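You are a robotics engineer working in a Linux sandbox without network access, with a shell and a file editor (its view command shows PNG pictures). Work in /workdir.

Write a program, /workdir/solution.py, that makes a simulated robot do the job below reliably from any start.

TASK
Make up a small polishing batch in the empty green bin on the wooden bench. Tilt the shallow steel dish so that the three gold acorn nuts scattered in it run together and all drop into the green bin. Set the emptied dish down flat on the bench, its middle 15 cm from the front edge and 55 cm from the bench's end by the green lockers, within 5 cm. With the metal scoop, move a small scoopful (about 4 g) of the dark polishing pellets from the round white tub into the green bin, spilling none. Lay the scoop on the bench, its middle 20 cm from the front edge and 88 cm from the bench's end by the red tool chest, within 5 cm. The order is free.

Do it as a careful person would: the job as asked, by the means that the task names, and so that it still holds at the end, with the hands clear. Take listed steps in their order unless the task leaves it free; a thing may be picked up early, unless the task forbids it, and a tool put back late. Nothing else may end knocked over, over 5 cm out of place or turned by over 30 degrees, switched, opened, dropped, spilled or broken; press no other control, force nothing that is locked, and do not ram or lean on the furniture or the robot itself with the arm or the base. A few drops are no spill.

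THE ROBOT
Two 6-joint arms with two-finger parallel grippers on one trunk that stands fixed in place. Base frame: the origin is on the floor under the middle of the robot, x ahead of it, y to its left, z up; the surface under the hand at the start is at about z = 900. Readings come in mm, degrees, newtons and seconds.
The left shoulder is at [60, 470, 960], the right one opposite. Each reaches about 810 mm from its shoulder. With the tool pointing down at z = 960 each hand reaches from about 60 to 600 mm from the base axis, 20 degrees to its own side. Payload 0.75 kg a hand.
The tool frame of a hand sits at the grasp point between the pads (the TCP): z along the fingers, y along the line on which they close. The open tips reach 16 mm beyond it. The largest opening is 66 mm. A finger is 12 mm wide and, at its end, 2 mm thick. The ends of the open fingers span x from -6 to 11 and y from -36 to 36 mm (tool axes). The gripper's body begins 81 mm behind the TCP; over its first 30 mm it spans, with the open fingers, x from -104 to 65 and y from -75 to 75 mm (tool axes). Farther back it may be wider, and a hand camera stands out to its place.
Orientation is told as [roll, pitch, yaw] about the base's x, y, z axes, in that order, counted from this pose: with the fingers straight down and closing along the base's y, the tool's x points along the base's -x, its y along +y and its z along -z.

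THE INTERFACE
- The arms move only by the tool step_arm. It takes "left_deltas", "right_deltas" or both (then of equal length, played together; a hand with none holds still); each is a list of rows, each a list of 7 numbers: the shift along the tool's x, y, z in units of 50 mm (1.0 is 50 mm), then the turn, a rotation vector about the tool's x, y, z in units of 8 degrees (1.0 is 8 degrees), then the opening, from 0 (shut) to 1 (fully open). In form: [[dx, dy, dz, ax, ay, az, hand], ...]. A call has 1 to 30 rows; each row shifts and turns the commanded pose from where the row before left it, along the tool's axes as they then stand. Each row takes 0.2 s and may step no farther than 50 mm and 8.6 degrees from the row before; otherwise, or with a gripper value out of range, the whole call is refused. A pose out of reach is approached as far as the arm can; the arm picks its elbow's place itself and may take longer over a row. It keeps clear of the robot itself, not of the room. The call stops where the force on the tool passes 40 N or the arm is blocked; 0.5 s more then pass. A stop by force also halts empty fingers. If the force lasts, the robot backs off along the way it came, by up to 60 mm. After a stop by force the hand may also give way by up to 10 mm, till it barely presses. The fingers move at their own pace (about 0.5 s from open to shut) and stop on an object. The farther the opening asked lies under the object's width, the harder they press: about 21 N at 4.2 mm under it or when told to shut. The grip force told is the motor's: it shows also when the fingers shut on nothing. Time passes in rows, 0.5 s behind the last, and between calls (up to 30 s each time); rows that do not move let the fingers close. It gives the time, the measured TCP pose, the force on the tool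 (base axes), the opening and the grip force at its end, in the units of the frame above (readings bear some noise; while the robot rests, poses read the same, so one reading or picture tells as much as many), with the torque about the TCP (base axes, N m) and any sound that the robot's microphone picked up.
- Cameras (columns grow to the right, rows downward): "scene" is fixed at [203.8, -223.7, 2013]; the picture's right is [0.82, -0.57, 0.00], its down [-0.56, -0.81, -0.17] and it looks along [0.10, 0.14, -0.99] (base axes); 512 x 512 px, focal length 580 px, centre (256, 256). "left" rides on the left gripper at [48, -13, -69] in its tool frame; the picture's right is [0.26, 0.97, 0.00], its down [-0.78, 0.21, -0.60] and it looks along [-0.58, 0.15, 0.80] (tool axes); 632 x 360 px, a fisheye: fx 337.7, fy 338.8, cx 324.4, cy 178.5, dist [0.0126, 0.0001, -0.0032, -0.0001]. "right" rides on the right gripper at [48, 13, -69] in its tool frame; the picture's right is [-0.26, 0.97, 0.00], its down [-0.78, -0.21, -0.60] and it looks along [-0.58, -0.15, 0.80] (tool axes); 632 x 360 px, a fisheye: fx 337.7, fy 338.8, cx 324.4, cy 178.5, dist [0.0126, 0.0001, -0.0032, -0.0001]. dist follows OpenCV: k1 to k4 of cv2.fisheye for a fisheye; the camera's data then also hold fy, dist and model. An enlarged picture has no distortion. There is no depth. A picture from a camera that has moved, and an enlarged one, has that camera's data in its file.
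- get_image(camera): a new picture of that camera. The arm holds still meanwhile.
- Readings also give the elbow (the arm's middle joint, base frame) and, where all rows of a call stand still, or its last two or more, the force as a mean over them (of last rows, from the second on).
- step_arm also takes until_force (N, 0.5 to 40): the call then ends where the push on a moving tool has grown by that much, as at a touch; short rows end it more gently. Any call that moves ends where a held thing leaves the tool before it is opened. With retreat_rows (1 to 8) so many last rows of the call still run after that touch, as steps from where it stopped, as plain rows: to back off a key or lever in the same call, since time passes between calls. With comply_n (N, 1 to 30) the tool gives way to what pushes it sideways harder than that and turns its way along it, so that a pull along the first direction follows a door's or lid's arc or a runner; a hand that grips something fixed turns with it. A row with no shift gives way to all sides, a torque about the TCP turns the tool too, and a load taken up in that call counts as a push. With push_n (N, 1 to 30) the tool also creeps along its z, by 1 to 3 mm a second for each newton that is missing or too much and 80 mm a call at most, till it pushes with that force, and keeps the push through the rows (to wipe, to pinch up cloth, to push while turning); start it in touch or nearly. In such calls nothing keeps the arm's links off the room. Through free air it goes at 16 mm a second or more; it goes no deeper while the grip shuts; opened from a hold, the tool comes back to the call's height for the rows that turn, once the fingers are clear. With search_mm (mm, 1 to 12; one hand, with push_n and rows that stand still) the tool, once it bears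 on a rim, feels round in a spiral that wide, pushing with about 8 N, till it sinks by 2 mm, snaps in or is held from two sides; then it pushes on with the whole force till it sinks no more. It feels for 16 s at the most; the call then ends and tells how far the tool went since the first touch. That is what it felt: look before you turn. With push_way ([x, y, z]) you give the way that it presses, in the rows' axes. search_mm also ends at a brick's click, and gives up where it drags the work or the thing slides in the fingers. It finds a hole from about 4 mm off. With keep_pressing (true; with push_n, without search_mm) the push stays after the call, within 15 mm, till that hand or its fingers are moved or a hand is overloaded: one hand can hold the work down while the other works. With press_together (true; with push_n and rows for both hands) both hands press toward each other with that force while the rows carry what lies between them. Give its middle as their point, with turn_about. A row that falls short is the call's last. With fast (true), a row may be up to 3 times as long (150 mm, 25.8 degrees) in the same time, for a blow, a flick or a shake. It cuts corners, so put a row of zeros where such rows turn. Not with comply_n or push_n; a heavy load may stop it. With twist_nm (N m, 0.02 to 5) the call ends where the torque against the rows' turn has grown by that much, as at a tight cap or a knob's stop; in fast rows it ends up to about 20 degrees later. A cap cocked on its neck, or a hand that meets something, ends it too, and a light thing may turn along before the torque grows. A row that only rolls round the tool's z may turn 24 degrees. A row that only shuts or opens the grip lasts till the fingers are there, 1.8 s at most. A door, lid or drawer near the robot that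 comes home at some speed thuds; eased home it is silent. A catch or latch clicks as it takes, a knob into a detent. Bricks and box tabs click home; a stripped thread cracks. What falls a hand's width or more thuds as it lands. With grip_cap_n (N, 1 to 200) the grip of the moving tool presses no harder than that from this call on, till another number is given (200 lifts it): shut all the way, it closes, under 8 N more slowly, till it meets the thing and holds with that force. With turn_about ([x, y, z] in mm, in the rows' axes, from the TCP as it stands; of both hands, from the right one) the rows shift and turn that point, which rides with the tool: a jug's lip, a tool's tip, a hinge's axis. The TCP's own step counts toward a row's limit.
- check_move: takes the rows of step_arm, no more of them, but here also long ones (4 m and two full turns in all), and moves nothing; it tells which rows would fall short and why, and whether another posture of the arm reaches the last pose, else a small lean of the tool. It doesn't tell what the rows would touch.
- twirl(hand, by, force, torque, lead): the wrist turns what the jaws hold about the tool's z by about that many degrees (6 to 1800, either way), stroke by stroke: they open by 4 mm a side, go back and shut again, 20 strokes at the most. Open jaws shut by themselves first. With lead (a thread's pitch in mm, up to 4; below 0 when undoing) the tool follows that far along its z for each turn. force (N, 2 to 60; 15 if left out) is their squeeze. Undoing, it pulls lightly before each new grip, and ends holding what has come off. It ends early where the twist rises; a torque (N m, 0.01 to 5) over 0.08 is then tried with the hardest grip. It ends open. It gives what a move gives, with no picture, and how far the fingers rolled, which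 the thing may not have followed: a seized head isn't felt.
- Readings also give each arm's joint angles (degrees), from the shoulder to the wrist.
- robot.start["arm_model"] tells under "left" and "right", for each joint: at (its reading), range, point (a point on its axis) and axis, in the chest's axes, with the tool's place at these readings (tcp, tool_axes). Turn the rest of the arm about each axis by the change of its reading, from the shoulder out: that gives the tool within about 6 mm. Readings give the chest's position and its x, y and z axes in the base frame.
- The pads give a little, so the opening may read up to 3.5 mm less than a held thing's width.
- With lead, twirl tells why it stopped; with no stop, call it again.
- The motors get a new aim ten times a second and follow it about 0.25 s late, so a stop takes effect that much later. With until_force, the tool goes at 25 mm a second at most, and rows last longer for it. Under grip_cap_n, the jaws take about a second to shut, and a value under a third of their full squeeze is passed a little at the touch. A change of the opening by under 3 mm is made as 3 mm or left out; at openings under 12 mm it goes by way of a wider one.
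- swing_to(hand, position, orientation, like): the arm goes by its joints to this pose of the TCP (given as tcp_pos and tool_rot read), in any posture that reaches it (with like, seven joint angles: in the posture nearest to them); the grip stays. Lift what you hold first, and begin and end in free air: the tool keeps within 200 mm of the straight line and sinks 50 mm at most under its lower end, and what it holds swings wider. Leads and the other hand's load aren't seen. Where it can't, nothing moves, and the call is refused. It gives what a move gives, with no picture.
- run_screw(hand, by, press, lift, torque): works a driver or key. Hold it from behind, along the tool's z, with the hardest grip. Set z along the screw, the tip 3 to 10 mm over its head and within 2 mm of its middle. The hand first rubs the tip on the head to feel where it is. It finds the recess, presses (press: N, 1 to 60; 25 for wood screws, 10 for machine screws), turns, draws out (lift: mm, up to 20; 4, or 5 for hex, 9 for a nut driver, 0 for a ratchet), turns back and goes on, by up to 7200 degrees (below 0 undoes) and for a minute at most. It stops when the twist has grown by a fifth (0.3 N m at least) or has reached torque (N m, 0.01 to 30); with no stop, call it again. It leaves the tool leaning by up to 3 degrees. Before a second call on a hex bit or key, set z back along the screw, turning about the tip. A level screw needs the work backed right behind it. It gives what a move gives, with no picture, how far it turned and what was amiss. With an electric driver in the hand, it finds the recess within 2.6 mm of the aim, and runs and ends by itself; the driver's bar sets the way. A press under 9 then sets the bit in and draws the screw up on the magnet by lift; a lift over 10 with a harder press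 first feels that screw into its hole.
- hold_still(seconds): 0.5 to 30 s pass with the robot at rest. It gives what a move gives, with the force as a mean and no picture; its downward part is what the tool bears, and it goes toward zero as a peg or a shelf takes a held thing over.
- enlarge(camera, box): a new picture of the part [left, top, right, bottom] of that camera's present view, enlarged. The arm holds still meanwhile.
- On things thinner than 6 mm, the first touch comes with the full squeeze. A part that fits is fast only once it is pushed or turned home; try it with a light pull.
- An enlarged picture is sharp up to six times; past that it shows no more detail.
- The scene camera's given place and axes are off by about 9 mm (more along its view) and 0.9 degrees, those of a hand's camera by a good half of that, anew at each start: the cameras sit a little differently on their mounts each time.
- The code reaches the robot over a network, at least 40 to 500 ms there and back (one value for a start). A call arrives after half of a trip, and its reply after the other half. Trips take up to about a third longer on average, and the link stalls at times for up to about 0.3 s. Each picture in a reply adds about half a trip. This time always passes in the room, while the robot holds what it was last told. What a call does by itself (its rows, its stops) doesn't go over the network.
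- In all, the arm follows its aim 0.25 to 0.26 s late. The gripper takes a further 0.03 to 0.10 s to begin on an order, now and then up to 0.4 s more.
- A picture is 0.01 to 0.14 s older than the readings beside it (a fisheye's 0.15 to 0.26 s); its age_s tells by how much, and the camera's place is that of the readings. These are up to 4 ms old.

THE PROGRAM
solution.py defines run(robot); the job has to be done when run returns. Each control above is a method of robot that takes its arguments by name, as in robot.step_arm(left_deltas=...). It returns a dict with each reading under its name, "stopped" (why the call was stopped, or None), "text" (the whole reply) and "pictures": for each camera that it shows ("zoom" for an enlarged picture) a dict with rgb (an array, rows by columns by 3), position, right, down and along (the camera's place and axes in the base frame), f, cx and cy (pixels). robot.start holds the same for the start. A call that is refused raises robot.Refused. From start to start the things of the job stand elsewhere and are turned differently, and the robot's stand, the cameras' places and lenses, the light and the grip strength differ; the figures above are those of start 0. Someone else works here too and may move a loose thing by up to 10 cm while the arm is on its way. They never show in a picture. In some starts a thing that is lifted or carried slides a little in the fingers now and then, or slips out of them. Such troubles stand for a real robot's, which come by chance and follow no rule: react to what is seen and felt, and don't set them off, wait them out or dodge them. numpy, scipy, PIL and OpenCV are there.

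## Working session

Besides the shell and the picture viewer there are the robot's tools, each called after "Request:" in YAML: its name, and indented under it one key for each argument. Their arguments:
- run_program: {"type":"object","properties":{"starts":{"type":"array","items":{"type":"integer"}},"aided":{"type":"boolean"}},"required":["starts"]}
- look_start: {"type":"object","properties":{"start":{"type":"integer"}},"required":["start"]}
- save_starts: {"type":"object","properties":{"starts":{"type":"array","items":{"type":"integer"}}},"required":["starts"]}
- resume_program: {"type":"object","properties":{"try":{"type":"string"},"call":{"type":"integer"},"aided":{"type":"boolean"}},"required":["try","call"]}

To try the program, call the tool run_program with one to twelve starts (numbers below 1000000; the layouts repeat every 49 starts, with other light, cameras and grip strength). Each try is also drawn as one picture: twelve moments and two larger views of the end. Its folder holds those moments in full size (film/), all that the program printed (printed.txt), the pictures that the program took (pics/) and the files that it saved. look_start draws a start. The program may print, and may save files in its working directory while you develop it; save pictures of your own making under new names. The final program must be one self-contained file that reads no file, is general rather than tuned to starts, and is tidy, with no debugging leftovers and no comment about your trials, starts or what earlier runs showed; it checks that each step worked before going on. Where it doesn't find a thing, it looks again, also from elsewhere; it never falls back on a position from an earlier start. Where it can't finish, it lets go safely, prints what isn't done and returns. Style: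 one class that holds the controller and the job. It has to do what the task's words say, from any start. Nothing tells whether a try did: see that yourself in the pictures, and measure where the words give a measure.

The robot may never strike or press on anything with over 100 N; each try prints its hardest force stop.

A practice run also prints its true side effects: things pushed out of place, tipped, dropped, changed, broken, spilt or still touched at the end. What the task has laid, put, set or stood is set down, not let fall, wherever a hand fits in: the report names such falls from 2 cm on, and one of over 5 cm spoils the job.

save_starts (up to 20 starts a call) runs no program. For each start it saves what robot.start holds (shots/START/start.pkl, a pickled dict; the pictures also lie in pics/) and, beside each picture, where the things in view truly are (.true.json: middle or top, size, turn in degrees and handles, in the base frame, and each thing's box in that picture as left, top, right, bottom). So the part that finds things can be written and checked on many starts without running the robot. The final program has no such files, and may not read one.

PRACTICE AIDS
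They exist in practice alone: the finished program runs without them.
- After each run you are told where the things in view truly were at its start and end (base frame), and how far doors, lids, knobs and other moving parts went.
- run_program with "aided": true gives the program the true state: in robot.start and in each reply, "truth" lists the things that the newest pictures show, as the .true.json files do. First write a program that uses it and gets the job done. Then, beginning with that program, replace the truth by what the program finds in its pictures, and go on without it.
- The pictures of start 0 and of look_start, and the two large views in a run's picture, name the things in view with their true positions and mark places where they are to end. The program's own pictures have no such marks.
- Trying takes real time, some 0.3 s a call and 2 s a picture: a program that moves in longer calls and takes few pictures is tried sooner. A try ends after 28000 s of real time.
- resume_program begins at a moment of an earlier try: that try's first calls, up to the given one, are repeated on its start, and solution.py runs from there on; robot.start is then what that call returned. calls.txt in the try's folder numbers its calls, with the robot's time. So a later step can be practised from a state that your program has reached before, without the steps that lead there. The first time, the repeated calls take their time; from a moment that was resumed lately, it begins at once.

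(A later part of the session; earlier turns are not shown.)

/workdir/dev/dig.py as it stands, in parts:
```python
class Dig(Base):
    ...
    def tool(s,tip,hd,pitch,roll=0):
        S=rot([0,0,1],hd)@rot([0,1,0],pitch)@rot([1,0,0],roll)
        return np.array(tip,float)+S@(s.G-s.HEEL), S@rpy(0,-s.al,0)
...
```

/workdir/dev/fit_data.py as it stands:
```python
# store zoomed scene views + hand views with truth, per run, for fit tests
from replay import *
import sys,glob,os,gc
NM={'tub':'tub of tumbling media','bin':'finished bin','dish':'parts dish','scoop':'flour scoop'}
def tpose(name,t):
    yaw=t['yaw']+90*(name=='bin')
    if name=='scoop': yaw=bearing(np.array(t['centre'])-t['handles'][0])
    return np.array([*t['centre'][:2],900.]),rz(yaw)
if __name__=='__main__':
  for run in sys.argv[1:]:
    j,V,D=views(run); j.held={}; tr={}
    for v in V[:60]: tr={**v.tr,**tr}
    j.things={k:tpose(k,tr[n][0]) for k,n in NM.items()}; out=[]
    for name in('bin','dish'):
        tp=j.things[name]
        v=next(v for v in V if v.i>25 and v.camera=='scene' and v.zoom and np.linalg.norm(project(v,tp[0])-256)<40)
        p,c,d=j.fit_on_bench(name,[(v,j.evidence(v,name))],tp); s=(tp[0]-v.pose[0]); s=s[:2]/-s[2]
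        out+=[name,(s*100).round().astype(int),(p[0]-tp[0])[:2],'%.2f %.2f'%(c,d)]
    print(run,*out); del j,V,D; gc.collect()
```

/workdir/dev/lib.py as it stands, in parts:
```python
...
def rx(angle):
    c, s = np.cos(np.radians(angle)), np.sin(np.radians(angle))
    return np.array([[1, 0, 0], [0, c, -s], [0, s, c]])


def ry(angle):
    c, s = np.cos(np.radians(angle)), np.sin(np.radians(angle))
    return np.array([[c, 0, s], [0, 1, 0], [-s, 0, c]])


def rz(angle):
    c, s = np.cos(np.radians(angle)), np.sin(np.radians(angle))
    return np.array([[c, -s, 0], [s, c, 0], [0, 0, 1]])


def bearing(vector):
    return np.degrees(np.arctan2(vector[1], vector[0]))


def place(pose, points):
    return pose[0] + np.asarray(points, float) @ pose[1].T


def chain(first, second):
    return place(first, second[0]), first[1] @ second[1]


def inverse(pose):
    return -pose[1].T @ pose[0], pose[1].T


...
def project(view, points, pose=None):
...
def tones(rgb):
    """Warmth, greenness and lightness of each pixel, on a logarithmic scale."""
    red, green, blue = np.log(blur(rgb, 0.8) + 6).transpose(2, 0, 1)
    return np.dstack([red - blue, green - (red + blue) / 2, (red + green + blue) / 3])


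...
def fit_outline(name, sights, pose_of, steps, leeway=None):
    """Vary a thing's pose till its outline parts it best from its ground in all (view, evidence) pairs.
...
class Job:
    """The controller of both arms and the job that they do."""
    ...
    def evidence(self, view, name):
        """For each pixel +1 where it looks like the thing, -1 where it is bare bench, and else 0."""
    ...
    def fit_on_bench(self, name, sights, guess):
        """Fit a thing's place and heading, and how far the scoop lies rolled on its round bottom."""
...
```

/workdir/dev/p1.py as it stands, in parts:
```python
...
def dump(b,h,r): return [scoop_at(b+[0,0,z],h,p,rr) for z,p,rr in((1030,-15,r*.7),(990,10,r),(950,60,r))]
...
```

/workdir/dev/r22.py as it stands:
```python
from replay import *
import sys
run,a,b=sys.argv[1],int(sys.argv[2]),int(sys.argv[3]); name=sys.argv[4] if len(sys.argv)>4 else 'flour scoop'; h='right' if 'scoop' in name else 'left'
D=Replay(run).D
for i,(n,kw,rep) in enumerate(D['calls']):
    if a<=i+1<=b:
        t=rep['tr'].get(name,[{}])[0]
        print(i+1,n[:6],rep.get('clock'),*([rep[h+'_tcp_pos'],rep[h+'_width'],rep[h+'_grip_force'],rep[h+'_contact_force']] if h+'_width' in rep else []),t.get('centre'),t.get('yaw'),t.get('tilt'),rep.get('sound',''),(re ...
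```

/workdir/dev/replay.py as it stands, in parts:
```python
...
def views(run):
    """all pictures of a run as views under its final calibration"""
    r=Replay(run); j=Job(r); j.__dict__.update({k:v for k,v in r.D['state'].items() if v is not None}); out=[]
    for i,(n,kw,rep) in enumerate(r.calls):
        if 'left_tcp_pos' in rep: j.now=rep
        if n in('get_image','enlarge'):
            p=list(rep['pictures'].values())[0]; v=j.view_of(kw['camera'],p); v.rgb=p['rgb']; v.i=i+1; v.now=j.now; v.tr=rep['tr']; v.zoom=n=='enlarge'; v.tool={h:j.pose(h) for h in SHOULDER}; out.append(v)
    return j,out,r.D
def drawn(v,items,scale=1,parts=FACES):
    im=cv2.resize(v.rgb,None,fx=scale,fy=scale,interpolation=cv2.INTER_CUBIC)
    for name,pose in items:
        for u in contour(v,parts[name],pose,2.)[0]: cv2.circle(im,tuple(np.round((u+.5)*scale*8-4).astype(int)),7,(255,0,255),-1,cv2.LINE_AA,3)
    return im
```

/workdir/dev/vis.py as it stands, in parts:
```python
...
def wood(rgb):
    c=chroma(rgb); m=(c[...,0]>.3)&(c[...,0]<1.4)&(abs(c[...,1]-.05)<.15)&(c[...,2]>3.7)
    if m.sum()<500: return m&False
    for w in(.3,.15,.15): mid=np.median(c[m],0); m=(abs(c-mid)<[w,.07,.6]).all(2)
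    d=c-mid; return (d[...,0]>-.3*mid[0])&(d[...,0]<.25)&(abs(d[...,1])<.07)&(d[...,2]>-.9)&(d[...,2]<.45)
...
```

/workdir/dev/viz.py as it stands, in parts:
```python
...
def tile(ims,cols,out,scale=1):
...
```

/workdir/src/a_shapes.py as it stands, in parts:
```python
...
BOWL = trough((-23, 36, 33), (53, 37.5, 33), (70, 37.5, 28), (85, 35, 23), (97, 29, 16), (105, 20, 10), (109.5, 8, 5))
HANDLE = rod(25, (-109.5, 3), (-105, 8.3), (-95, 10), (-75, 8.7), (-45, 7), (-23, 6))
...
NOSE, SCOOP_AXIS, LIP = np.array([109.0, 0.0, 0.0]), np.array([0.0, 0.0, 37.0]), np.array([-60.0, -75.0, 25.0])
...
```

```bash
cd /workdir/dev; python3 rp.py 029_start16 30 90 2>&1 | cut -c1-200; python3 r22.py 029_start16 42 90 | cut -c1-200
```

```text
31 tub ['scene'] [ 470. -194.] 0 true [470.0, -190.0] 0.0 0.56 0.0
31 tub ['scene'] [450. 146.] 0 true [470.0, -190.0] 0.0 0.33 0.63
31 tub ['scene'] [ 461. -195.] 0 true [470.0, -190.0] 0.0 0.59 0.0
32 tub ['scene'] [ 463. -191.] 0 true [470.0, -190.0] 0.0 0.94 0.0
33 bin ['scene'] [426. -23.] 4 true [429.0, -19.0] 95.0 0.97 0.0
33 bin ['scene'] [426. -23.] 4 true [429.0, -19.0] 95.0 0.97 0.0
33 bin ['scene'] [468. 151.] 90 true [429.0, -19.0] 95.0 0.0 0.24
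34 bin ['scene'] [424. -23.] 4 true [429.0, -19.0] 95.0 0.99 0.0
35 dish ['scene'] [463. 150.] 0 true [470.0, 150.0] 0.0 0.55 0.0
35 dish ['scene'] [ 711. -420.] 168 true [470.0, 150.0] 0.0 0.22 0.72
35 dish ['scene'] [ 702. -185.] 90 true [470.0, 150.0] 0.0 0.5 0.08
36 dish ['scene'] [465. 149.] 0 true [470.0, 150.0] 0.0 0.95 0.01
37 scoop ['scene'] [ 567. -461.] -93 true [573.0, -457.0] 86.0 0.88 0.0
37 scoop ['scene'] [ 685. -401.] -66 true [573.0, -457.0] 86.0 0.68 0.29
37 scoop ['scene'] [ 563. -529.] 85 true [573.0, -457.0] 86.0 0.5 0.46
38 scoop ['scene'] [ 561. -460.] -94 true [573.0, -457.0] 86.0 0.91 0.0
40 tub ['scene'] [ 462. -195.] 0 true [470.0, -190.0] 0.0 0.86 0.0
41 scoop ['scene'] [ 561. -460.] -94 true [573.0, -457.0] 86.0 0.92 0.0
46 scoop ['scene', 'right'] [ 552. -460.] -95 true [573.0, -457.0] 86.0 0.77 0.34
47 scoop ['scene', 'right'] [ 550. -459.] -95 true [573.0, -457.0] 86.0 0.77 0.28
47 scoop ['scene', 'right'] [ 721. -457.] 119 true [573.0, -457.0] 86.0 0.42 0.51
47 scoop ['scene', 'right'] [ 545. -520.] 82 true [573.0, -457.0] 86.0 0.54 0.36
48 scoop ['scene', 'right'] [ 552. -460.] -95 true [573.0, -457.0] 86.0 0.77 0.35
48 the scoop has been moved; starting afresh
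52 #52
55 tub ['scene'] [ 463. -191.] 0 true [470.0, -190.0] 0.0 0.96 0.0
56 scoop ['scene'] [ 567. -461.] -93 true [573.0, -457.0] 86.0 0.86 0.0
56 scoop ['scene'] [ 684. -402.] -65 true [573.0, -457.0] 86.0 0.68 0.29
56 scoop ['scene'] [ 563. -528.] 85 true [573.0, -457.0] 86.0 0.5 0.47
57 scoop ['scene'] [ 561. -460.] -94 true [573.0, -457.0] 86.0 0.91 0.0
62 scoop ['scene', 'right'] [ 551. -461.] -95 true [573.0, -457.0] 86.0 0.78 0.36
63 scoop ['scene', 'right'] [ 552. -461.] -95 true [573.0, -457.0] 86.0 0.78 0.22
63 scoop ['scene', 'right'] [ 708. -458.] 106 true [573.0, -457.0] 86.0 0.53 0.25
63 scoop ['scene', 'right'] [ 690. -400.] -68 true [573.0, -457.0] 86.0 0.64 0.32
64 scoop ['scene', 'right'] [ 551. -461.] -95 true [573.0, -457.0] 86.0 0.78 0.34
64 the scoop has been moved; starting afresh
68 #68
69 tub ['scene'] [ 463. -191.] 0 true [470.0, -190.0] 0.0 0.96 0.0
70 scoop ['scene'] [ 566. -461.] -93 true [573.0, -457.0] 86.0 0.84 0.0
70 scoop ['scene'] [ 687. -400.] -68 true [573.0, -457.0] 86.0 0.68 0.29
70 scoop ['scene'] [ 563. -528.] 85 true [573.0, -457.0] 86.0 0.5 0.47
71 scoop ['scene'] [ 561. -460.] -94 true [573.0, -457.0] 86.0 0.91 0.0
76 scoop ['scene', 'right'] [ 553. -461.] -93 true [573.0, -457.0] 86.0 0.6 0.07
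85 STOP 85 stopped in row 4 (right hand): the held thing left the tool; the commanded pose is now the
85 the scoop is not in the hand; starting afresh
89 #89
90 tub ['scene'] [ 462. -195.] 0 true [470.0, -190.0] 0.0 0.86 0.0
42 step_a 52.6 [174.1, -631.2, 1230.2] 23.2 0.1 [4.6, -3.1, 3.6] [573.0, -457.0, 921.0] 86.0 0  
43 step_a 56.5 [570.5, -442.8, 1019.8] 23.2 0.0 [-18.9, -1.3, -5.7] [573.0, -457.0, 921.0] 86.0 0  
44 step_a 57.4 [570.1, -437.2, 983.2] 23.2 0.1 [29.5, 1.1, 5.9] [573.0, -457.0, 921.0] 86.0 0  
45 get_im None [573.0, -457.0, 921.0] 86.0 0  
46 enlarg None [573.0, -457.0, 921.0] 86.0 0  
47 get_im None [573.0, -457.0, 921.0] 86.0 0  
48 enlarg None [573.0, -457.0, 921.0] 86.0 0  
49 step_a 60.8 [568.8, -436.2, 983.0] 23.2 0.1 [27.0, 0.8, 4.8] [573.0, -457.0, 921.0] 86.0 0  
50 step_a 62.6 [567.2, -436.6, 1047.6] 23.2 0.1 [0.8, -1.0, -16.5] [573.0, -457.0, 921.0] 86.0 0  
51 step_a 63.4 [567.4, -436.4, 1049.1] 23.2 0.1 [3.6, 0.8, -15.0] [573.0, -457.0, 921.0] 86.0 0  
52 step_a 64.5 [543.8, -503.4, 1097.8] 23.2 0.1 [7.1, -0.6, -6.2] [573.0, -457.0, 921.0] 86.0 0  
53 step_a 65.3 [543.7, -503.6, 1098.1] 23.2 0.1 [-3.5, 0.8, -13.9] [573.0, -457.0, 921.0] 86.0 0  
54 step_a 68.3 [164.9, -637.2, 1244.2] 23.2 0.1 [3.6, -5.1, 11.4] [573.0, -457.0, 921.0] 86.0 0  
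55 enlarg None [573.0, -457.0, 921.0] 86.0 0  
56 get_im None [573.0, -457.0, 921.0] 86.0 0  
57 enlarg None [573.0, -457.0, 921.0] 86.0 0  
58 step_a 70.8 [164.0, -637.3, 1243.3] 23.2 0.1 [4.6, -3.4, 9.6] [573.0, -457.0, 921.0] 86.0 0  
59 step_a 75.0 [571.5, -433.7, 1020.6] 23.2 0.2 [-13.0, -1.4, -3.2] [573.0, -457.0, 921.0] 86.0 0  
60 step_a 75.9 [569.8, -438.5, 981.5] 23.2 0.1 [30.8, 2.5, 5.2] [573.0, -457.0, 921.0] 86.0 0  
61 get_im None [573.0, -457.0, 921.0] 86.0 0  
62 enlarg None [573.0, -457.0, 921.0] 86.0 0  
63 get_im None [573.0, -457.0, 921.0] 86.0 0  
64 enlarg None [573.0, -457.0, 921.0] 86.0 0  
65 step_a 79.0 [569.1, -439.3, 983.7] 23.2 0.1 [27.9, 2.5, 5.4] [573.0, -457.0, 921.0] 86.0 0  
66 step_a 81.1 [562.6, -437.8, 1052.5] 23.2 0.1 [12.3, 2.0, -7.3] [573.0, -457.0, 921.0] 86.0 0  
67 step_a 81.9 [563.2, -438.2, 1058.2] 23.2 0.1 [-9.6, -0.5, -18.7] [573.0, -457.0, 921.0] 86.0 0  
68 step_a 85.3 [175.3, -638.9, 1250.4] 23.2 0.0 [4.3, -4.5, 12.4] [573.0, -457.0, 921.0] 86.0 0  
69 enlarg None [573.0, -457.0, 921.0] 86.0 0  
70 get_im None [573.0, -457.0, 921.0] 86.0 0  
71 enlarg None [573.0, -457.0, 921.0] 86.0 0  
72 step_a 87.3 [174.4, -638.6, 1250.1] 23.2 0.0 [5.7, -4.6, 9.5] [573.0, -457.0, 921.0] 86.0 0  
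73 step_a 91.2 [567.9, -434.0, 1022.1] 23.2 0.0 [-19.2, -0.4, -6.2] [573.0, -457.0, 921.0] 86.0 0  
74 step_a 92.2 [570.2, -435.5, 985.0] 23.2 0.0 [31.9, 2.7, 6.0] [573.0, -457.0, 921.0] 86.0 0  
75 get_im None [573.0, -457.0, 921.0] 86.0 0  
76 enlarg None [573.0, -457.0, 921.0] 86.0 0  
77 step_a 93.8 [561.6, -437.0, 969.1] 23.2 0.1 [-26.8, -0.1, -7.3] [573.0, -457.0, 921.0] 86.0 0  
78 step_a 94.6 [563.2, -438.9, 961.8] 23.2 0.0 [-12.4, -0.7, -1.0] [573.0, -457.0, 921.0] 86.0 0  
79 step_a 96.0 [554.0, -435.3, 929.4] 23.2 0.1 [28.4, 0.6, 4.9] [566.0, -456.0, 921.0] 84.0 19  
80 step_a 96.8 [551.0, -437.5, 931.7] 23.2 0.2 [1.0, 1.4, -7.5] [565.0, -456.0, 921.0] 84.0 21  
81 step_a 97.7 [555.0, -436.5, 935.1] 23.2 0.0 [2.5, -1.2, -5.6] [565.0, -456.0, 921.0] 84.0 21  
82 step_a 98.5 [552.9, -437.0, 938.6] 23.2 0.0 [6.4, 0.5, -2.8] [565.0, -456.0, 921.0] 84.0 21  
83 step_a 99.7 [552.6, -437.1, 938.5] 1.7 32.7 [28.9, 0.8, 3.9] [565.0, -459.0, 921.0] 86.0 20  
84 step_a 100.7 [551.8, -437.1, 947.3] 1.7 32.8 [-19.6, -2.3, -7.5] [564.0, -459.0, 931.0] 86.0 20  
85 step_a 102.4 [550.4, -433.9, 1001.4] 0.0 23.8 [19.5, 0.7, 6.4] [542.0, -444.0, 921.0] 85.0 23  stopped in row 4 (right hand): the held thing left the tool; the comma
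86 step_a 103.6 [550.6, -433.9, 1001.6] 22.9 0.1 [-1.6, 0.2, -2.2] [543.0, -444.0, 921.0] 85.0 21  
87 step_a 104.7 [554.0, -433.6, 1010.9] 22.9 0.1 [-15.7, -0.6, -7.7] [543.0, -444.0, 921.0] 85.0 21  
88 step_a 105.5 [554.0, -433.6, 1010.8] 22.9 0.1 [-9.0, -0.5, -4.9] [543.0, -444.0, 921.0] 85.0 21  
89 step_a 108.9 [180.2, -637.8, 1236.3] 22.9 0.1 [4.5, -3.6, 11.3] [543.0, -444.0, 921.0] 85.0 21  
90 enlarg None [543.0, -444.0, 921.0] 85.0 21  
```

```bash
cd /workdir/dev; python3 r22.py 029_start7 40 54 | cut -c1-200; python3 rp.py 029_start6 40 58 2>&1 | cut -c1-200;  python3 r22.py 029_start6 42 58 | cut -c1-200
```

```text
40 enlarg None [374.0, -342.0, 921.0] -141.0 0  
41 enlarg None [374.0, -342.0, 921.0] -141.0 0  
42 step_a 72.2 [166.9, -625.6, 1227.1] 66.0 0.1 [2.7, -2.3, 3.4] [374.0, -342.0, 921.0] -141.0 0  
43 step_a 73.6 [166.9, -625.5, 1227.1] 23.1 0.2 [0.1, -2.4, 1.5] [374.0, -342.0, 921.0] -141.0 0  
44 step_a 77.1 [364.7, -364.6, 1106.0] 23.1 0.1 [0.0, 0.0, 6.7] [374.0, -342.0, 921.0] -141.0 0  
45 step_a 78.8 [358.4, -354.2, 993.1] 23.1 0.1 [0.4, 0.1, 6.0] [374.0, -342.0, 921.0] -141.0 0  
46 get_im None [434.0, -316.0, 921.0] -140.0 4  
47 enlarg None [454.0, -303.0, 921.0] -140.0 0  
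48 get_im None [454.0, -303.0, 921.0] -140.0 0  
49 enlarg None [454.0, -303.0, 921.0] -140.0 0  
50 step_a 84.3 [358.1, -353.5, 990.6] 23.1 0.1 [-0.1, -0.7, 4.7] [454.0, -303.0, 921.0] -140.0 0  
51 step_a 86.4 [359.4, -352.6, 1063.7] 23.1 0.1 [1.4, 1.7, -8.0] [454.0, -303.0, 921.0] -140.0 0  
52 step_a 87.6 [358.8, -352.5, 1108.6] 23.1 0.0 [-9.0, -2.4, -8.6] [454.0, -303.0, 921.0] -140.0 0  
53 step_a 91.2 [172.8, -629.2, 1228.3] 23.1 0.0 [1.8, -1.0, -7.0] [454.0, -303.0, 921.0] -140.0 0  
54 step_a 92.3 [172.1, -628.9, 1229.0] 23.1 0.1 [1.7, 0.6, -7.4] [454.0, -303.0, 921.0] -140.0 0  
40 tub ['scene'] [477. -99.] 0 true [479.0, -96.0] -79.0 0.72 0.0
41 scoop ['scene'] [ 535. -328.] -1 true [532.0, -316.0] 179.0 0.85 0.0
48 scoop ['scene', 'right'] [ 536. -316.] -1 true [532.0, -316.0] 179.0 0.52 0.0
56 push 17
42 step_a 54.5 [171.5, -625.3, 1227.8] 66.0 0.2 [4.0, -3.1, 5.3] [532.0, -316.0, 921.0] 179.0 0  
43 step_a 55.9 [171.4, -625.2, 1227.7] 66.0 0.1 [4.0, -3.9, 6.4] [532.0, -316.0, 921.0] 179.0 0  
44 step_a 56.8 [171.4, -625.0, 1227.7] 22.6 0.0 [4.2, -2.3, 1.5] [532.0, -316.0, 921.0] 179.0 0  
45 step_a 61.2 [512.5, -325.8, 1105.3] 22.6 0.1 [-22.9, -7.8, -10.5] [532.0, -316.0, 921.0] 179.0 0  
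46 step_a 62.6 [512.2, -317.9, 983.2] 22.6 0.1 [24.1, 7.5, 4.0] [532.0, -316.0, 921.0] 179.0 0  
47 get_im None [532.0, -316.0, 921.0] 179.0 0  
48 enlarg None [532.0, -316.0, 921.0] 179.0 0  
49 step_a 64.4 [510.6, -336.9, 956.8] 22.6 0.1 [20.7, 4.7, 2.0] [532.0, -316.0, 921.0] 179.0 0  
50 step_a 65.7 [510.8, -331.3, 941.7] 23.2 1.9 [5.6, -0.4, 14.7] [531.0, -315.0, 921.0] 179.0 4  
51 step_a 66.5 [511.0, -332.3, 938.8] 23.6 2.9 [8.8, 3.2, 25.9] [532.0, -317.0, 924.0] 176.0 12  
52 step_a 67.3 [511.0, -334.3, 938.7] 23.2 1.7 [-4.3, 0.0, 28.1] [532.0, -319.0, 925.0] 175.0 12  
53 step_a 68.1 [509.6, -342.7, 919.8] 22.4 0.0 [-2.4, -3.1, 20.5] [537.0, -329.0, 926.0] 167.0 50  
54 step_a 69.3 [509.8, -341.9, 920.2] 5.4 27.7 [-12.2, -3.8, 16.7] [533.0, -327.0, 925.0] 165.0 46  
55 step_a 70.7 [507.6, -333.4, 928.5] 2.0 27.8 [-7.8, -2.0, -7.2] [529.0, -312.0, 929.0] 178.0 41  
56 step_a 72.3 [512.3, -338.2, 1020.2] 1.8 27.8 [1.4, 1.0, -7.8] [534.0, -317.0, 1021.0] 179.0 41  
57 step_a 79.0 [494.4, -145.9, 1234.7] 1.8 28.3 [-7.6, -7.6, -4.8] [483.0, -156.0, 1211.0] -35.0 47  
58 step_a 81.3 [504.1, -54.4, 1142.6] 1.8 28.1 [-14.3, -17.4, -9.5] [502.0, -78.0, 1128.0] 31.0 65  
```

```bash
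cd /workdir/dev; cat > k1.py <<'EOF'
from replay import *
import sys,gc
from fit_data import tpose,NM
ims=[]
for run,i in (('029_start16',45),('029_start16',75),('029_start6',47)):
    j,V,D=views(run); v=next(v for v in V if v.i==i); j.held={}; j.things={}
    tp=tpose('scoop',v.tr[NM['scoop']][0]); e=j.evidence(v,'scoop')
    p,c,d=j.fit_on_bench('scoop',[(v,e)],tp); print(run,v.camera,p[0],tp[0],c,d,np.degrees(np.arcsin(p[1][2,1])),j.zero['right'],j.mount['right'],len(j.__dict__))
    im=drawn(v,[('scoop',p)],1.5)
    w=v.now['right_width']/2
    for s in(-1,1):
        for x in(-6,0,6,11):
            u=project(v,place(v.tool['right'],[x,s*w,16])); cv2.circle(im,tuple(np.int32((u+.5)*1.5)),3,(0,255,0),-1)
    ims+=[im,cv2.resize(np.uint8(127+127*e),None,fx=1.5,fy=1.5)]
    del j,V,D; gc.collect()
tile(ims,2,'m.png')
EOF
rm -f m.png; python3 k1.py
```

```text
029_start16 right [ 551.6 -459.2  900.9] [ 573. -457.  900.] 0.762589928057554 0.0070921985815602835 -12.443583584754816 [-0.2 -0.5  0.5 -0.   1.1  4.3] [-2.9  0.5 -5.   0.1 -0.3  0.1] 14
029_start16 right [ 553.5 -459.9  900.9] [ 573. -457.  900.] 0.7753623188405797 0.0 -12.885601241193896 [-0.2 -0.5  0.5 -0.   1.1  4.3] [-2.9  0.5 -5.   0.1 -0.3  0.1] 14
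029_start6 right [ 536.8 -316.5  900. ] [ 532. -316.  900.] 0.5177304964539007 0.0 0.06454066572713862 [-0.2 -0.1 -0.1 -0.2 -0.7 -1.2] [-3.6 -4.5  9.1 -0.  -0.4 -0. ] 14
```

View /workdir/dev/m.png

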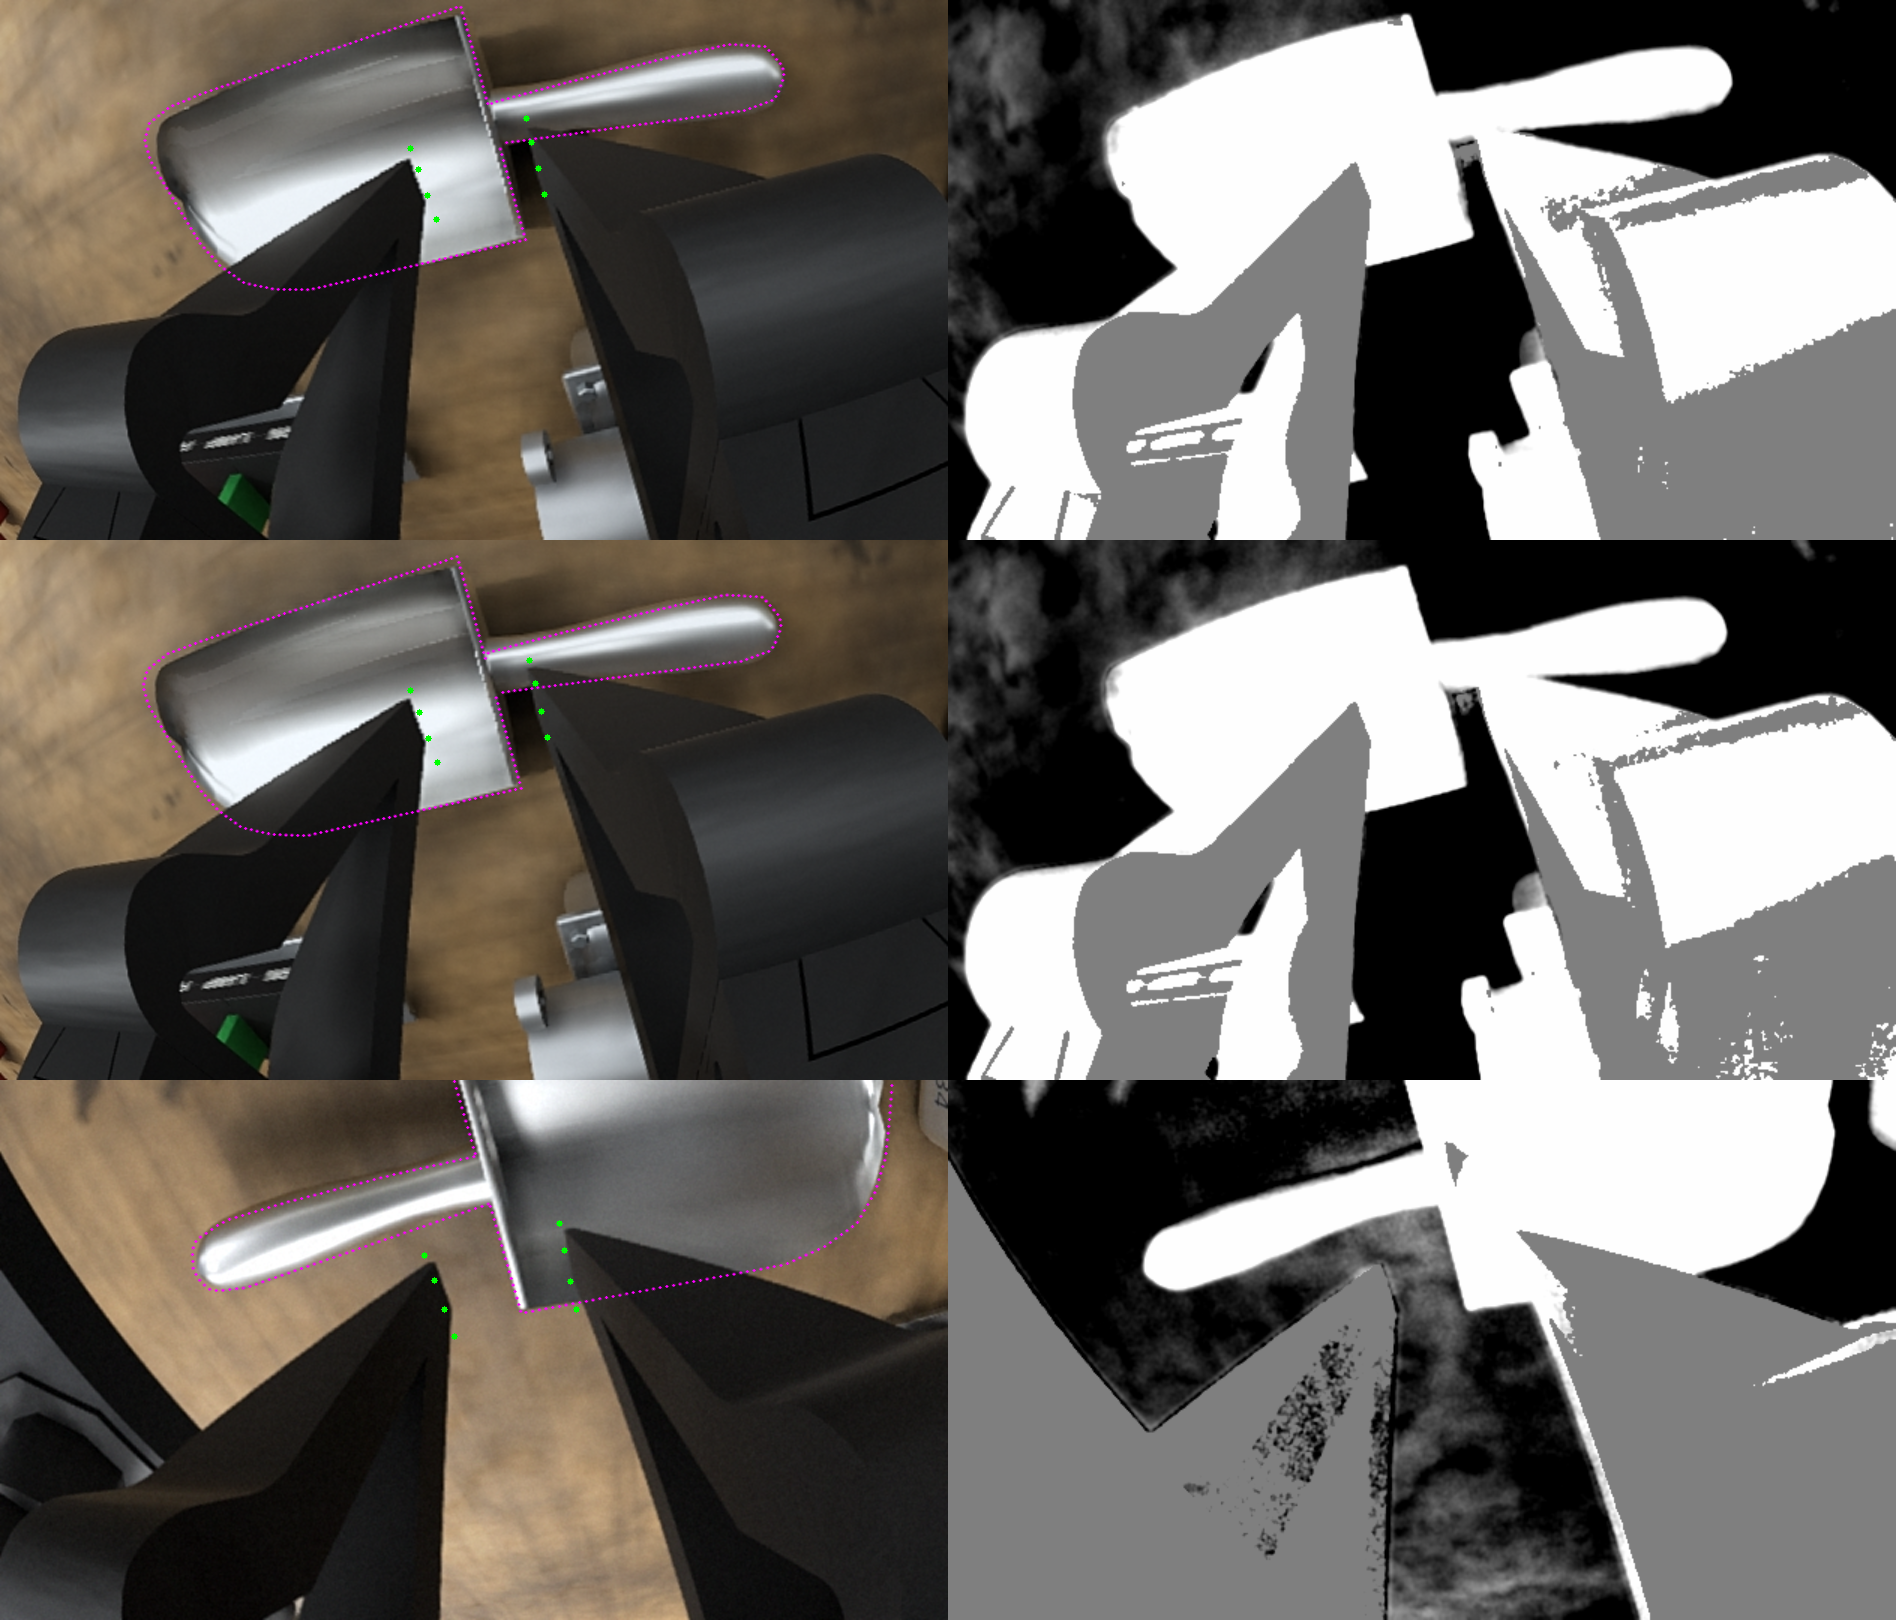

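```bash
cd /workdir/dev; cat > k2.py <<'EOF'
# collect hover views (hand camera at the scoop, not held) with truth
from replay import *
import sys,gc,glob,os
from fit_data import tpose,NM
out=[]
for run in sorted(os.path.basename(p) for p in glob.glob('/workdir/runs/02[3-9]*')):
    try: j,V,D=views(run)
    except Exception as e: print(run,e); continue
    k=0
    for n,v in enumerate(V):
        t=v.tr.get(NM['scoop'],[None])[0]
        if v.camera=='right' and not v.zoom and t and v.now['right_grip_force']<5 and np.linalg.norm(v.tool['right'][0]-t['centre'])<110:
            nxt=[c[2]['tr'].get(NM['scoop'],[None])[0] for c in D['calls'][v.i:v.i+9] if c[2].get('right_grip_force',0)<5]
            v.after=[x for x in nxt if x][-1]; v.t=t; v.run=run; v.front=j.front; v.wood=j.wood['right']; v.zero=j.zero['right']; v.mount=j.mount['right']
            v.now={k:x for k,x in v.now.items() if k not in('pictures','tr')}; del v.tone; k+=1
            if k<=4: out.append(v)
    print(run,k); del j,V,D; gc.collect()
pickle.dump(out,open('hov.pkl','wb'))
EOF
python3 k2.py 2>&1 | tr '\n' ';'; python3 - <<'EOF'
import pickle
V=pickle.load(open('/workdir/dev/hov.pkl','rb')); print(len(V)); print(V[-1].t)
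EOF
```

```text
023_start0 1;023_start7 1;023_start9 1;024_start0 2;024_start24 1;024_start9 1;025_start0 1;025_start7 1;025_start9 1;026_start0 1;026_start9 2;027_start0 1;027_start6 1;028_start0 1;028_start6 1;029_start16 4;029_start24 3;029_start33 10;029_start48 12;029_start6 3;029_start7 3;38
{'name': 'flour scoop', 'centre': [478.0, -358.0, 921.0], 'size': [219.0, 75.0, 41.0], 'yaw': -151.0, 'tilt': 0, 'foot_top_z': [900.0, 941.0], 'handles': [[422.0, -392.0, 925.0]]}
```

```bash
cd /workdir/dev; cat > k3.py <<'EOF'
from replay import *
from fit_data import tpose
V=pickle.load(open('hov.pkl','rb'))
class S: start=None
for v in V:
    j=Job(S); j.front=v.front; v.tone=tones(v.rgb)-v.wood; e=np.minimum(j.evidence(v,'scoop'),1); tp=tpose('scoop',v.t)
    if np.linalg.norm(np.array(v.after['centre'])-v.t['centre'])>25: continue
    p,c,d=j.fit_on_bench('scoop',[(v,e)],tp)
    def po(x):
        R=tp[1]@rz(x[3])@ry(x[5])@rx(x[4]); return place(p,SCOOP_AXIS)+tp[1]@x[:3]-R@SCOOP_AXIS,R
    q,c2,d2=fit_outline('scoop',[(v,e)],po,[3,3,4,2,10,2],np.array([200,200,10,200,12,3]))
    def rep(p):
        r=chain(inverse(tp),p); return '%s y%+.0f r%+3.0f p%+.0f'%(np.round(place(r,SCOOP_AXIS)-SCOOP_AXIS).astype(int),bearing(r[1][:,0]),np.degrees(np.arcsin(r[1][2,1])),np.degrees(np.arcsin(r[1][2,0])))
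    print(v.run[1:].replace('_start',':'),v.i,'tilt',v.t['tilt'],'|',rep(p),'%.2f'%c,'|',rep(q),'%.2f'%c2,'| after',np.round(np.array(v.after['centre'])-v.t['centre']).astype(int)[:2],v.after['tilt'],'tool',np.round(place(inverse(tp),v.tool['right'][0])).astype(int))
EOF
python3 k3.py
```

```text
23:0 44 tilt 0 | [-3  1  0] y-1 r-11 p+0 0.57 | [-2  1  4] y-1 r -5 p-0 0.56 | after [0 0] 0 tool [-27  -6  96]
23:7 44 tilt 0 | [ 5 -1  0] y-1 r -9 p+0 0.58 | [5 0 4] y-2 r -6 p-1 0.58 | after [-1  1] 1 tool [-18  -3  94]
23:9 44 tilt 0 | [4 0 0] y-2 r +8 p+0 0.57 | [5 5 0] y-1 r -4 p-0 0.57 | after [-2 -2] 1 tool [-15 -16  83]
24:0 44 tilt 0 | [-3  0  0] y-1 r-11 p+0 0.56 | [-2  1  4] y-1 r -5 p-0 0.56 | after [-1  1] 0 tool [-27  -5  96]
24:24 44 tilt 0 | [-5  0  0] y-1 r-11 p+0 0.57 | [-4  0  3] y-2 r -7 p-0 0.56 | after [0 0] 0 tool [-29   0  96]
25:0 45 tilt 0 | [-3 -1  0] y-2 r -9 p+0 0.74 | [-2 -1  3] y-2 r-10 p-1 0.74 | after [0 0] 1 tool [-28  26  86]
25:7 45 tilt 0 | [4 0 0] y-1 r-11 p+0 0.56 | [ 4 -1 -1] y-1 r -8 p+0 0.56 | after [0 3] 1 tool [-18  33  89]
25:9 44 tilt 0 | [2 0 0] y-2 r -4 p+0 0.49 | [ 4  4 -4] y-1 r-13 p-1 0.49 | after [1 1] 1 tool [-15  36  84]
26:9 52 tilt 0 | [4 6 0] y-2 r +2 p+0 0.50 | [ 5  8 -2] y-1 r -6 p-2 0.49 | after [ 0 -1] 1 tool [-16  23  80]
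27:0 45 tilt 0 | [-3  0  0] y-1 r-11 p+0 0.56 | [-2  1  4] y-1 r -4 p-0 0.56 | after [ 1 -3] 5 tool [-25  -5  97]
27:6 45 tilt 0 | [ 5 -2  0] y-1 r -1 p+0 0.51 | [ 5 -2 -1] y-1 r -3 p-0 0.50 | after [0 0] 0 tool [-17  -3  84]
28:0 46 tilt 0 | [-3  1  0] y-1 r-11 p+0 0.63 | [-2 -1  3] y-2 r -3 p-0 0.63 | after [0 0] 0 tool [-25  -9  96]
28:6 46 tilt 0 | [ 5 -3  0] y-1 r -0 p+0 0.55 | [ 5 -3 -1] y-1 r -2 p-0 0.57 | after [1 2] 4 tool [-18  -6  85]
29:16 45 tilt 0 | [  4 -13   0] y-1 r-12 p+0 0.76 | [  5 -13   0] y-1 r-12 p-2 0.77 | after [0 0] 0 tool [-17  -9  86]
29:16 61 tilt 0 | [  6 -13   0] y-1 r-12 p+0 0.78 | [  7 -13   0] y-1 r-11 p-1 0.78 | after [0 0] 0 tool [-16  -9  85]
29:16 75 tilt 0 | [  4 -11   0] y-1 r-13 p+0 0.78 | [  6 -11  -2] y-1 r-11 p-1 0.77 | after [-8  1] 21 tool [-19  -9  88]
29:16 98 tilt 21 | [  3 -10   0] y-3 r +9 p+0 0.59 | [ 4 -9  2] y-2 r +5 p-1 0.59 | after [0 0] 21 tool [-18 -41  86]
29:24 94 tilt 21 | [-5 -3  0] y-3 r+11 p+0 0.75 | [-4 -2  4] y-3 r+13 p-1 0.73 | after [-4  5] 0 tool [-28  12  89]
29:24 140 tilt 21 | [-4 -2  0] y-3 r+11 p+0 0.78 | [-4 -2  0] y-3 r+10 p-1 0.79 | after [-1  1] 18 tool [-27  10  92]
29:33 45 tilt 0 | [2 2 0] y-2 r -8 p+0 0.80 | [3 1 3] y-1 r-10 p-2 0.80 | after [-2  0] 5 tool [-22  -6  94]
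29:33 71 tilt 21 | [ 3 -4  0] y-2 r +7 p+0 0.55 | [ 4 -4  4] y-2 r +9 p-1 0.55 | after [0 2] 19 tool [-21 -33  82]
29:33 169 tilt 0 | [3 0 0] y-1 r-10 p+0 0.48 | [3 2 6] y-1 r -5 p-0 0.48 | after [0 0] 0 tool [-15  -4  90]
29:48 48 tilt 0 | [ 8 -9  0] y-3 r +7 p+0 0.59 | [ 8 -7  1] y-3 r +1 p-1 0.58 | after [0 0] 0 tool [-12 -16  89]
29:48 99 tilt 21 | [-29   7   0] y-1 r+26 p+0 0.49 | [-28  11 -18] y-1 r +4 p-1 0.59 | after [0 0] 21 tool [-40 -28  84]
29:48 123 tilt 21 | [-7 -2  0] y-3 r +7 p+0 0.60 | [-6 -2  1] y-3 r +5 p-1 0.60 | after [0 0] 21 tool [-28 -36  80]
29:48 176 tilt 0 | [-7  2  0] y-1 r -3 p+0 0.65 | [-6  3  1] y-1 r -5 p-0 0.64 | after [-1  3] 2 tool [-29  -3  88]
29:6 47 tilt 0 | [ 5 -1  0] y-1 r +0 p+0 0.52 | [ 5  0 -1] y-1 r -2 p-0 0.51 | after [  5 -13] 50 tool [-16  -3  84]
29:6 97 tilt 21 | [ 5 -5  0] y-1 r +9 p+0 0.57 | [ 5 -5 -5] y-2 r +7 p-1 0.59 | after [ 0 -2] 31 tool [-20 -36  81]
29:6 149 tilt 21 | [ 5 -4  0] y-1 r +6 p+0 0.58 | [ 5 -5 -5] y-2 r +6 p-2 0.60 | after [1 2] 21 tool [-21 -36  84]
29:7 46 tilt 4 | [-40  16   0] y-2 r-12 p+0 0.60 | [-40  16   3] y-3 r -7 p+0 0.61 | after [20 13] 0 tool [-79  19  94]
29:7 112 tilt 0 | [4 0 0] y-1 r -9 p+0 0.62 | [5 0 2] y-1 r -6 p-0 0.63 | after [-1  1] 4 tool [-19  -3  95]
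```

```bash
cd /workdir/dev; cat > k4.py <<'EOF'
from replay import *
from fit_data import tpose
V=pickle.load(open('hov.pkl','rb'))
class S: start=None
ims=[]
for v in V:
    if (v.run[1:].replace('_start',':'),v.i) not in (('25:0',45),('29:33',45),('29:24',94),('29:16',45)): continue
    j=Job(S); j.front=v.front; v.tone=tones(v.rgb)-v.wood; e=np.minimum(j.evidence(v,'scoop'),1); tp=tpose('scoop',v.t)
    p,c,d=j.fit_on_bench('scoop',[(v,e)],tp)
    def po(x):
        R=tp[1]@rz(x[3])@rx(v.t['tilt']); return place(p,SCOOP_AXIS)+tp[1]@x[:3]-R@SCOOP_AXIS,R
    q,c2,d2=fit_outline('scoop',[(v,e)],po,[3,3,4,2],np.array([200,200,10,200]))
    im=cv2.resize(v.rgb,None,fx=2,fy=2,interpolation=cv2.INTER_CUBIC)
    for P,col in((BOWL,(255,0,255)),(HANDLE,(0,255,0))):
        for u in project(v,place(q,P)): cv2.circle(im,tuple(np.int32((u+.5)*2*8-4)),12,col,-1,cv2.LINE_AA,3)
    c=np.int32(project(v,place(q,[0,0,25]))*2); x0=np.clip(c[0]-475,0,1264-950); ims.append(im[:560,x0:x0+950]); print(v.run,v.i,place(inverse(tp),place(q,SCOOP_AXIS))-SCOOP_AXIS)
tile(ims,2,'m.png')
EOF
rm -f m.png; python3 k4.py
```

```text
025_start0 45 [-2.6 -2.6 -2.1]
029_start16 45 [  5.  -14.7  -7.4]
029_start24 94 [-4.3 -1.2  5. ]
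029_start33 45 [ 2.5  3.5 -8.7]
```

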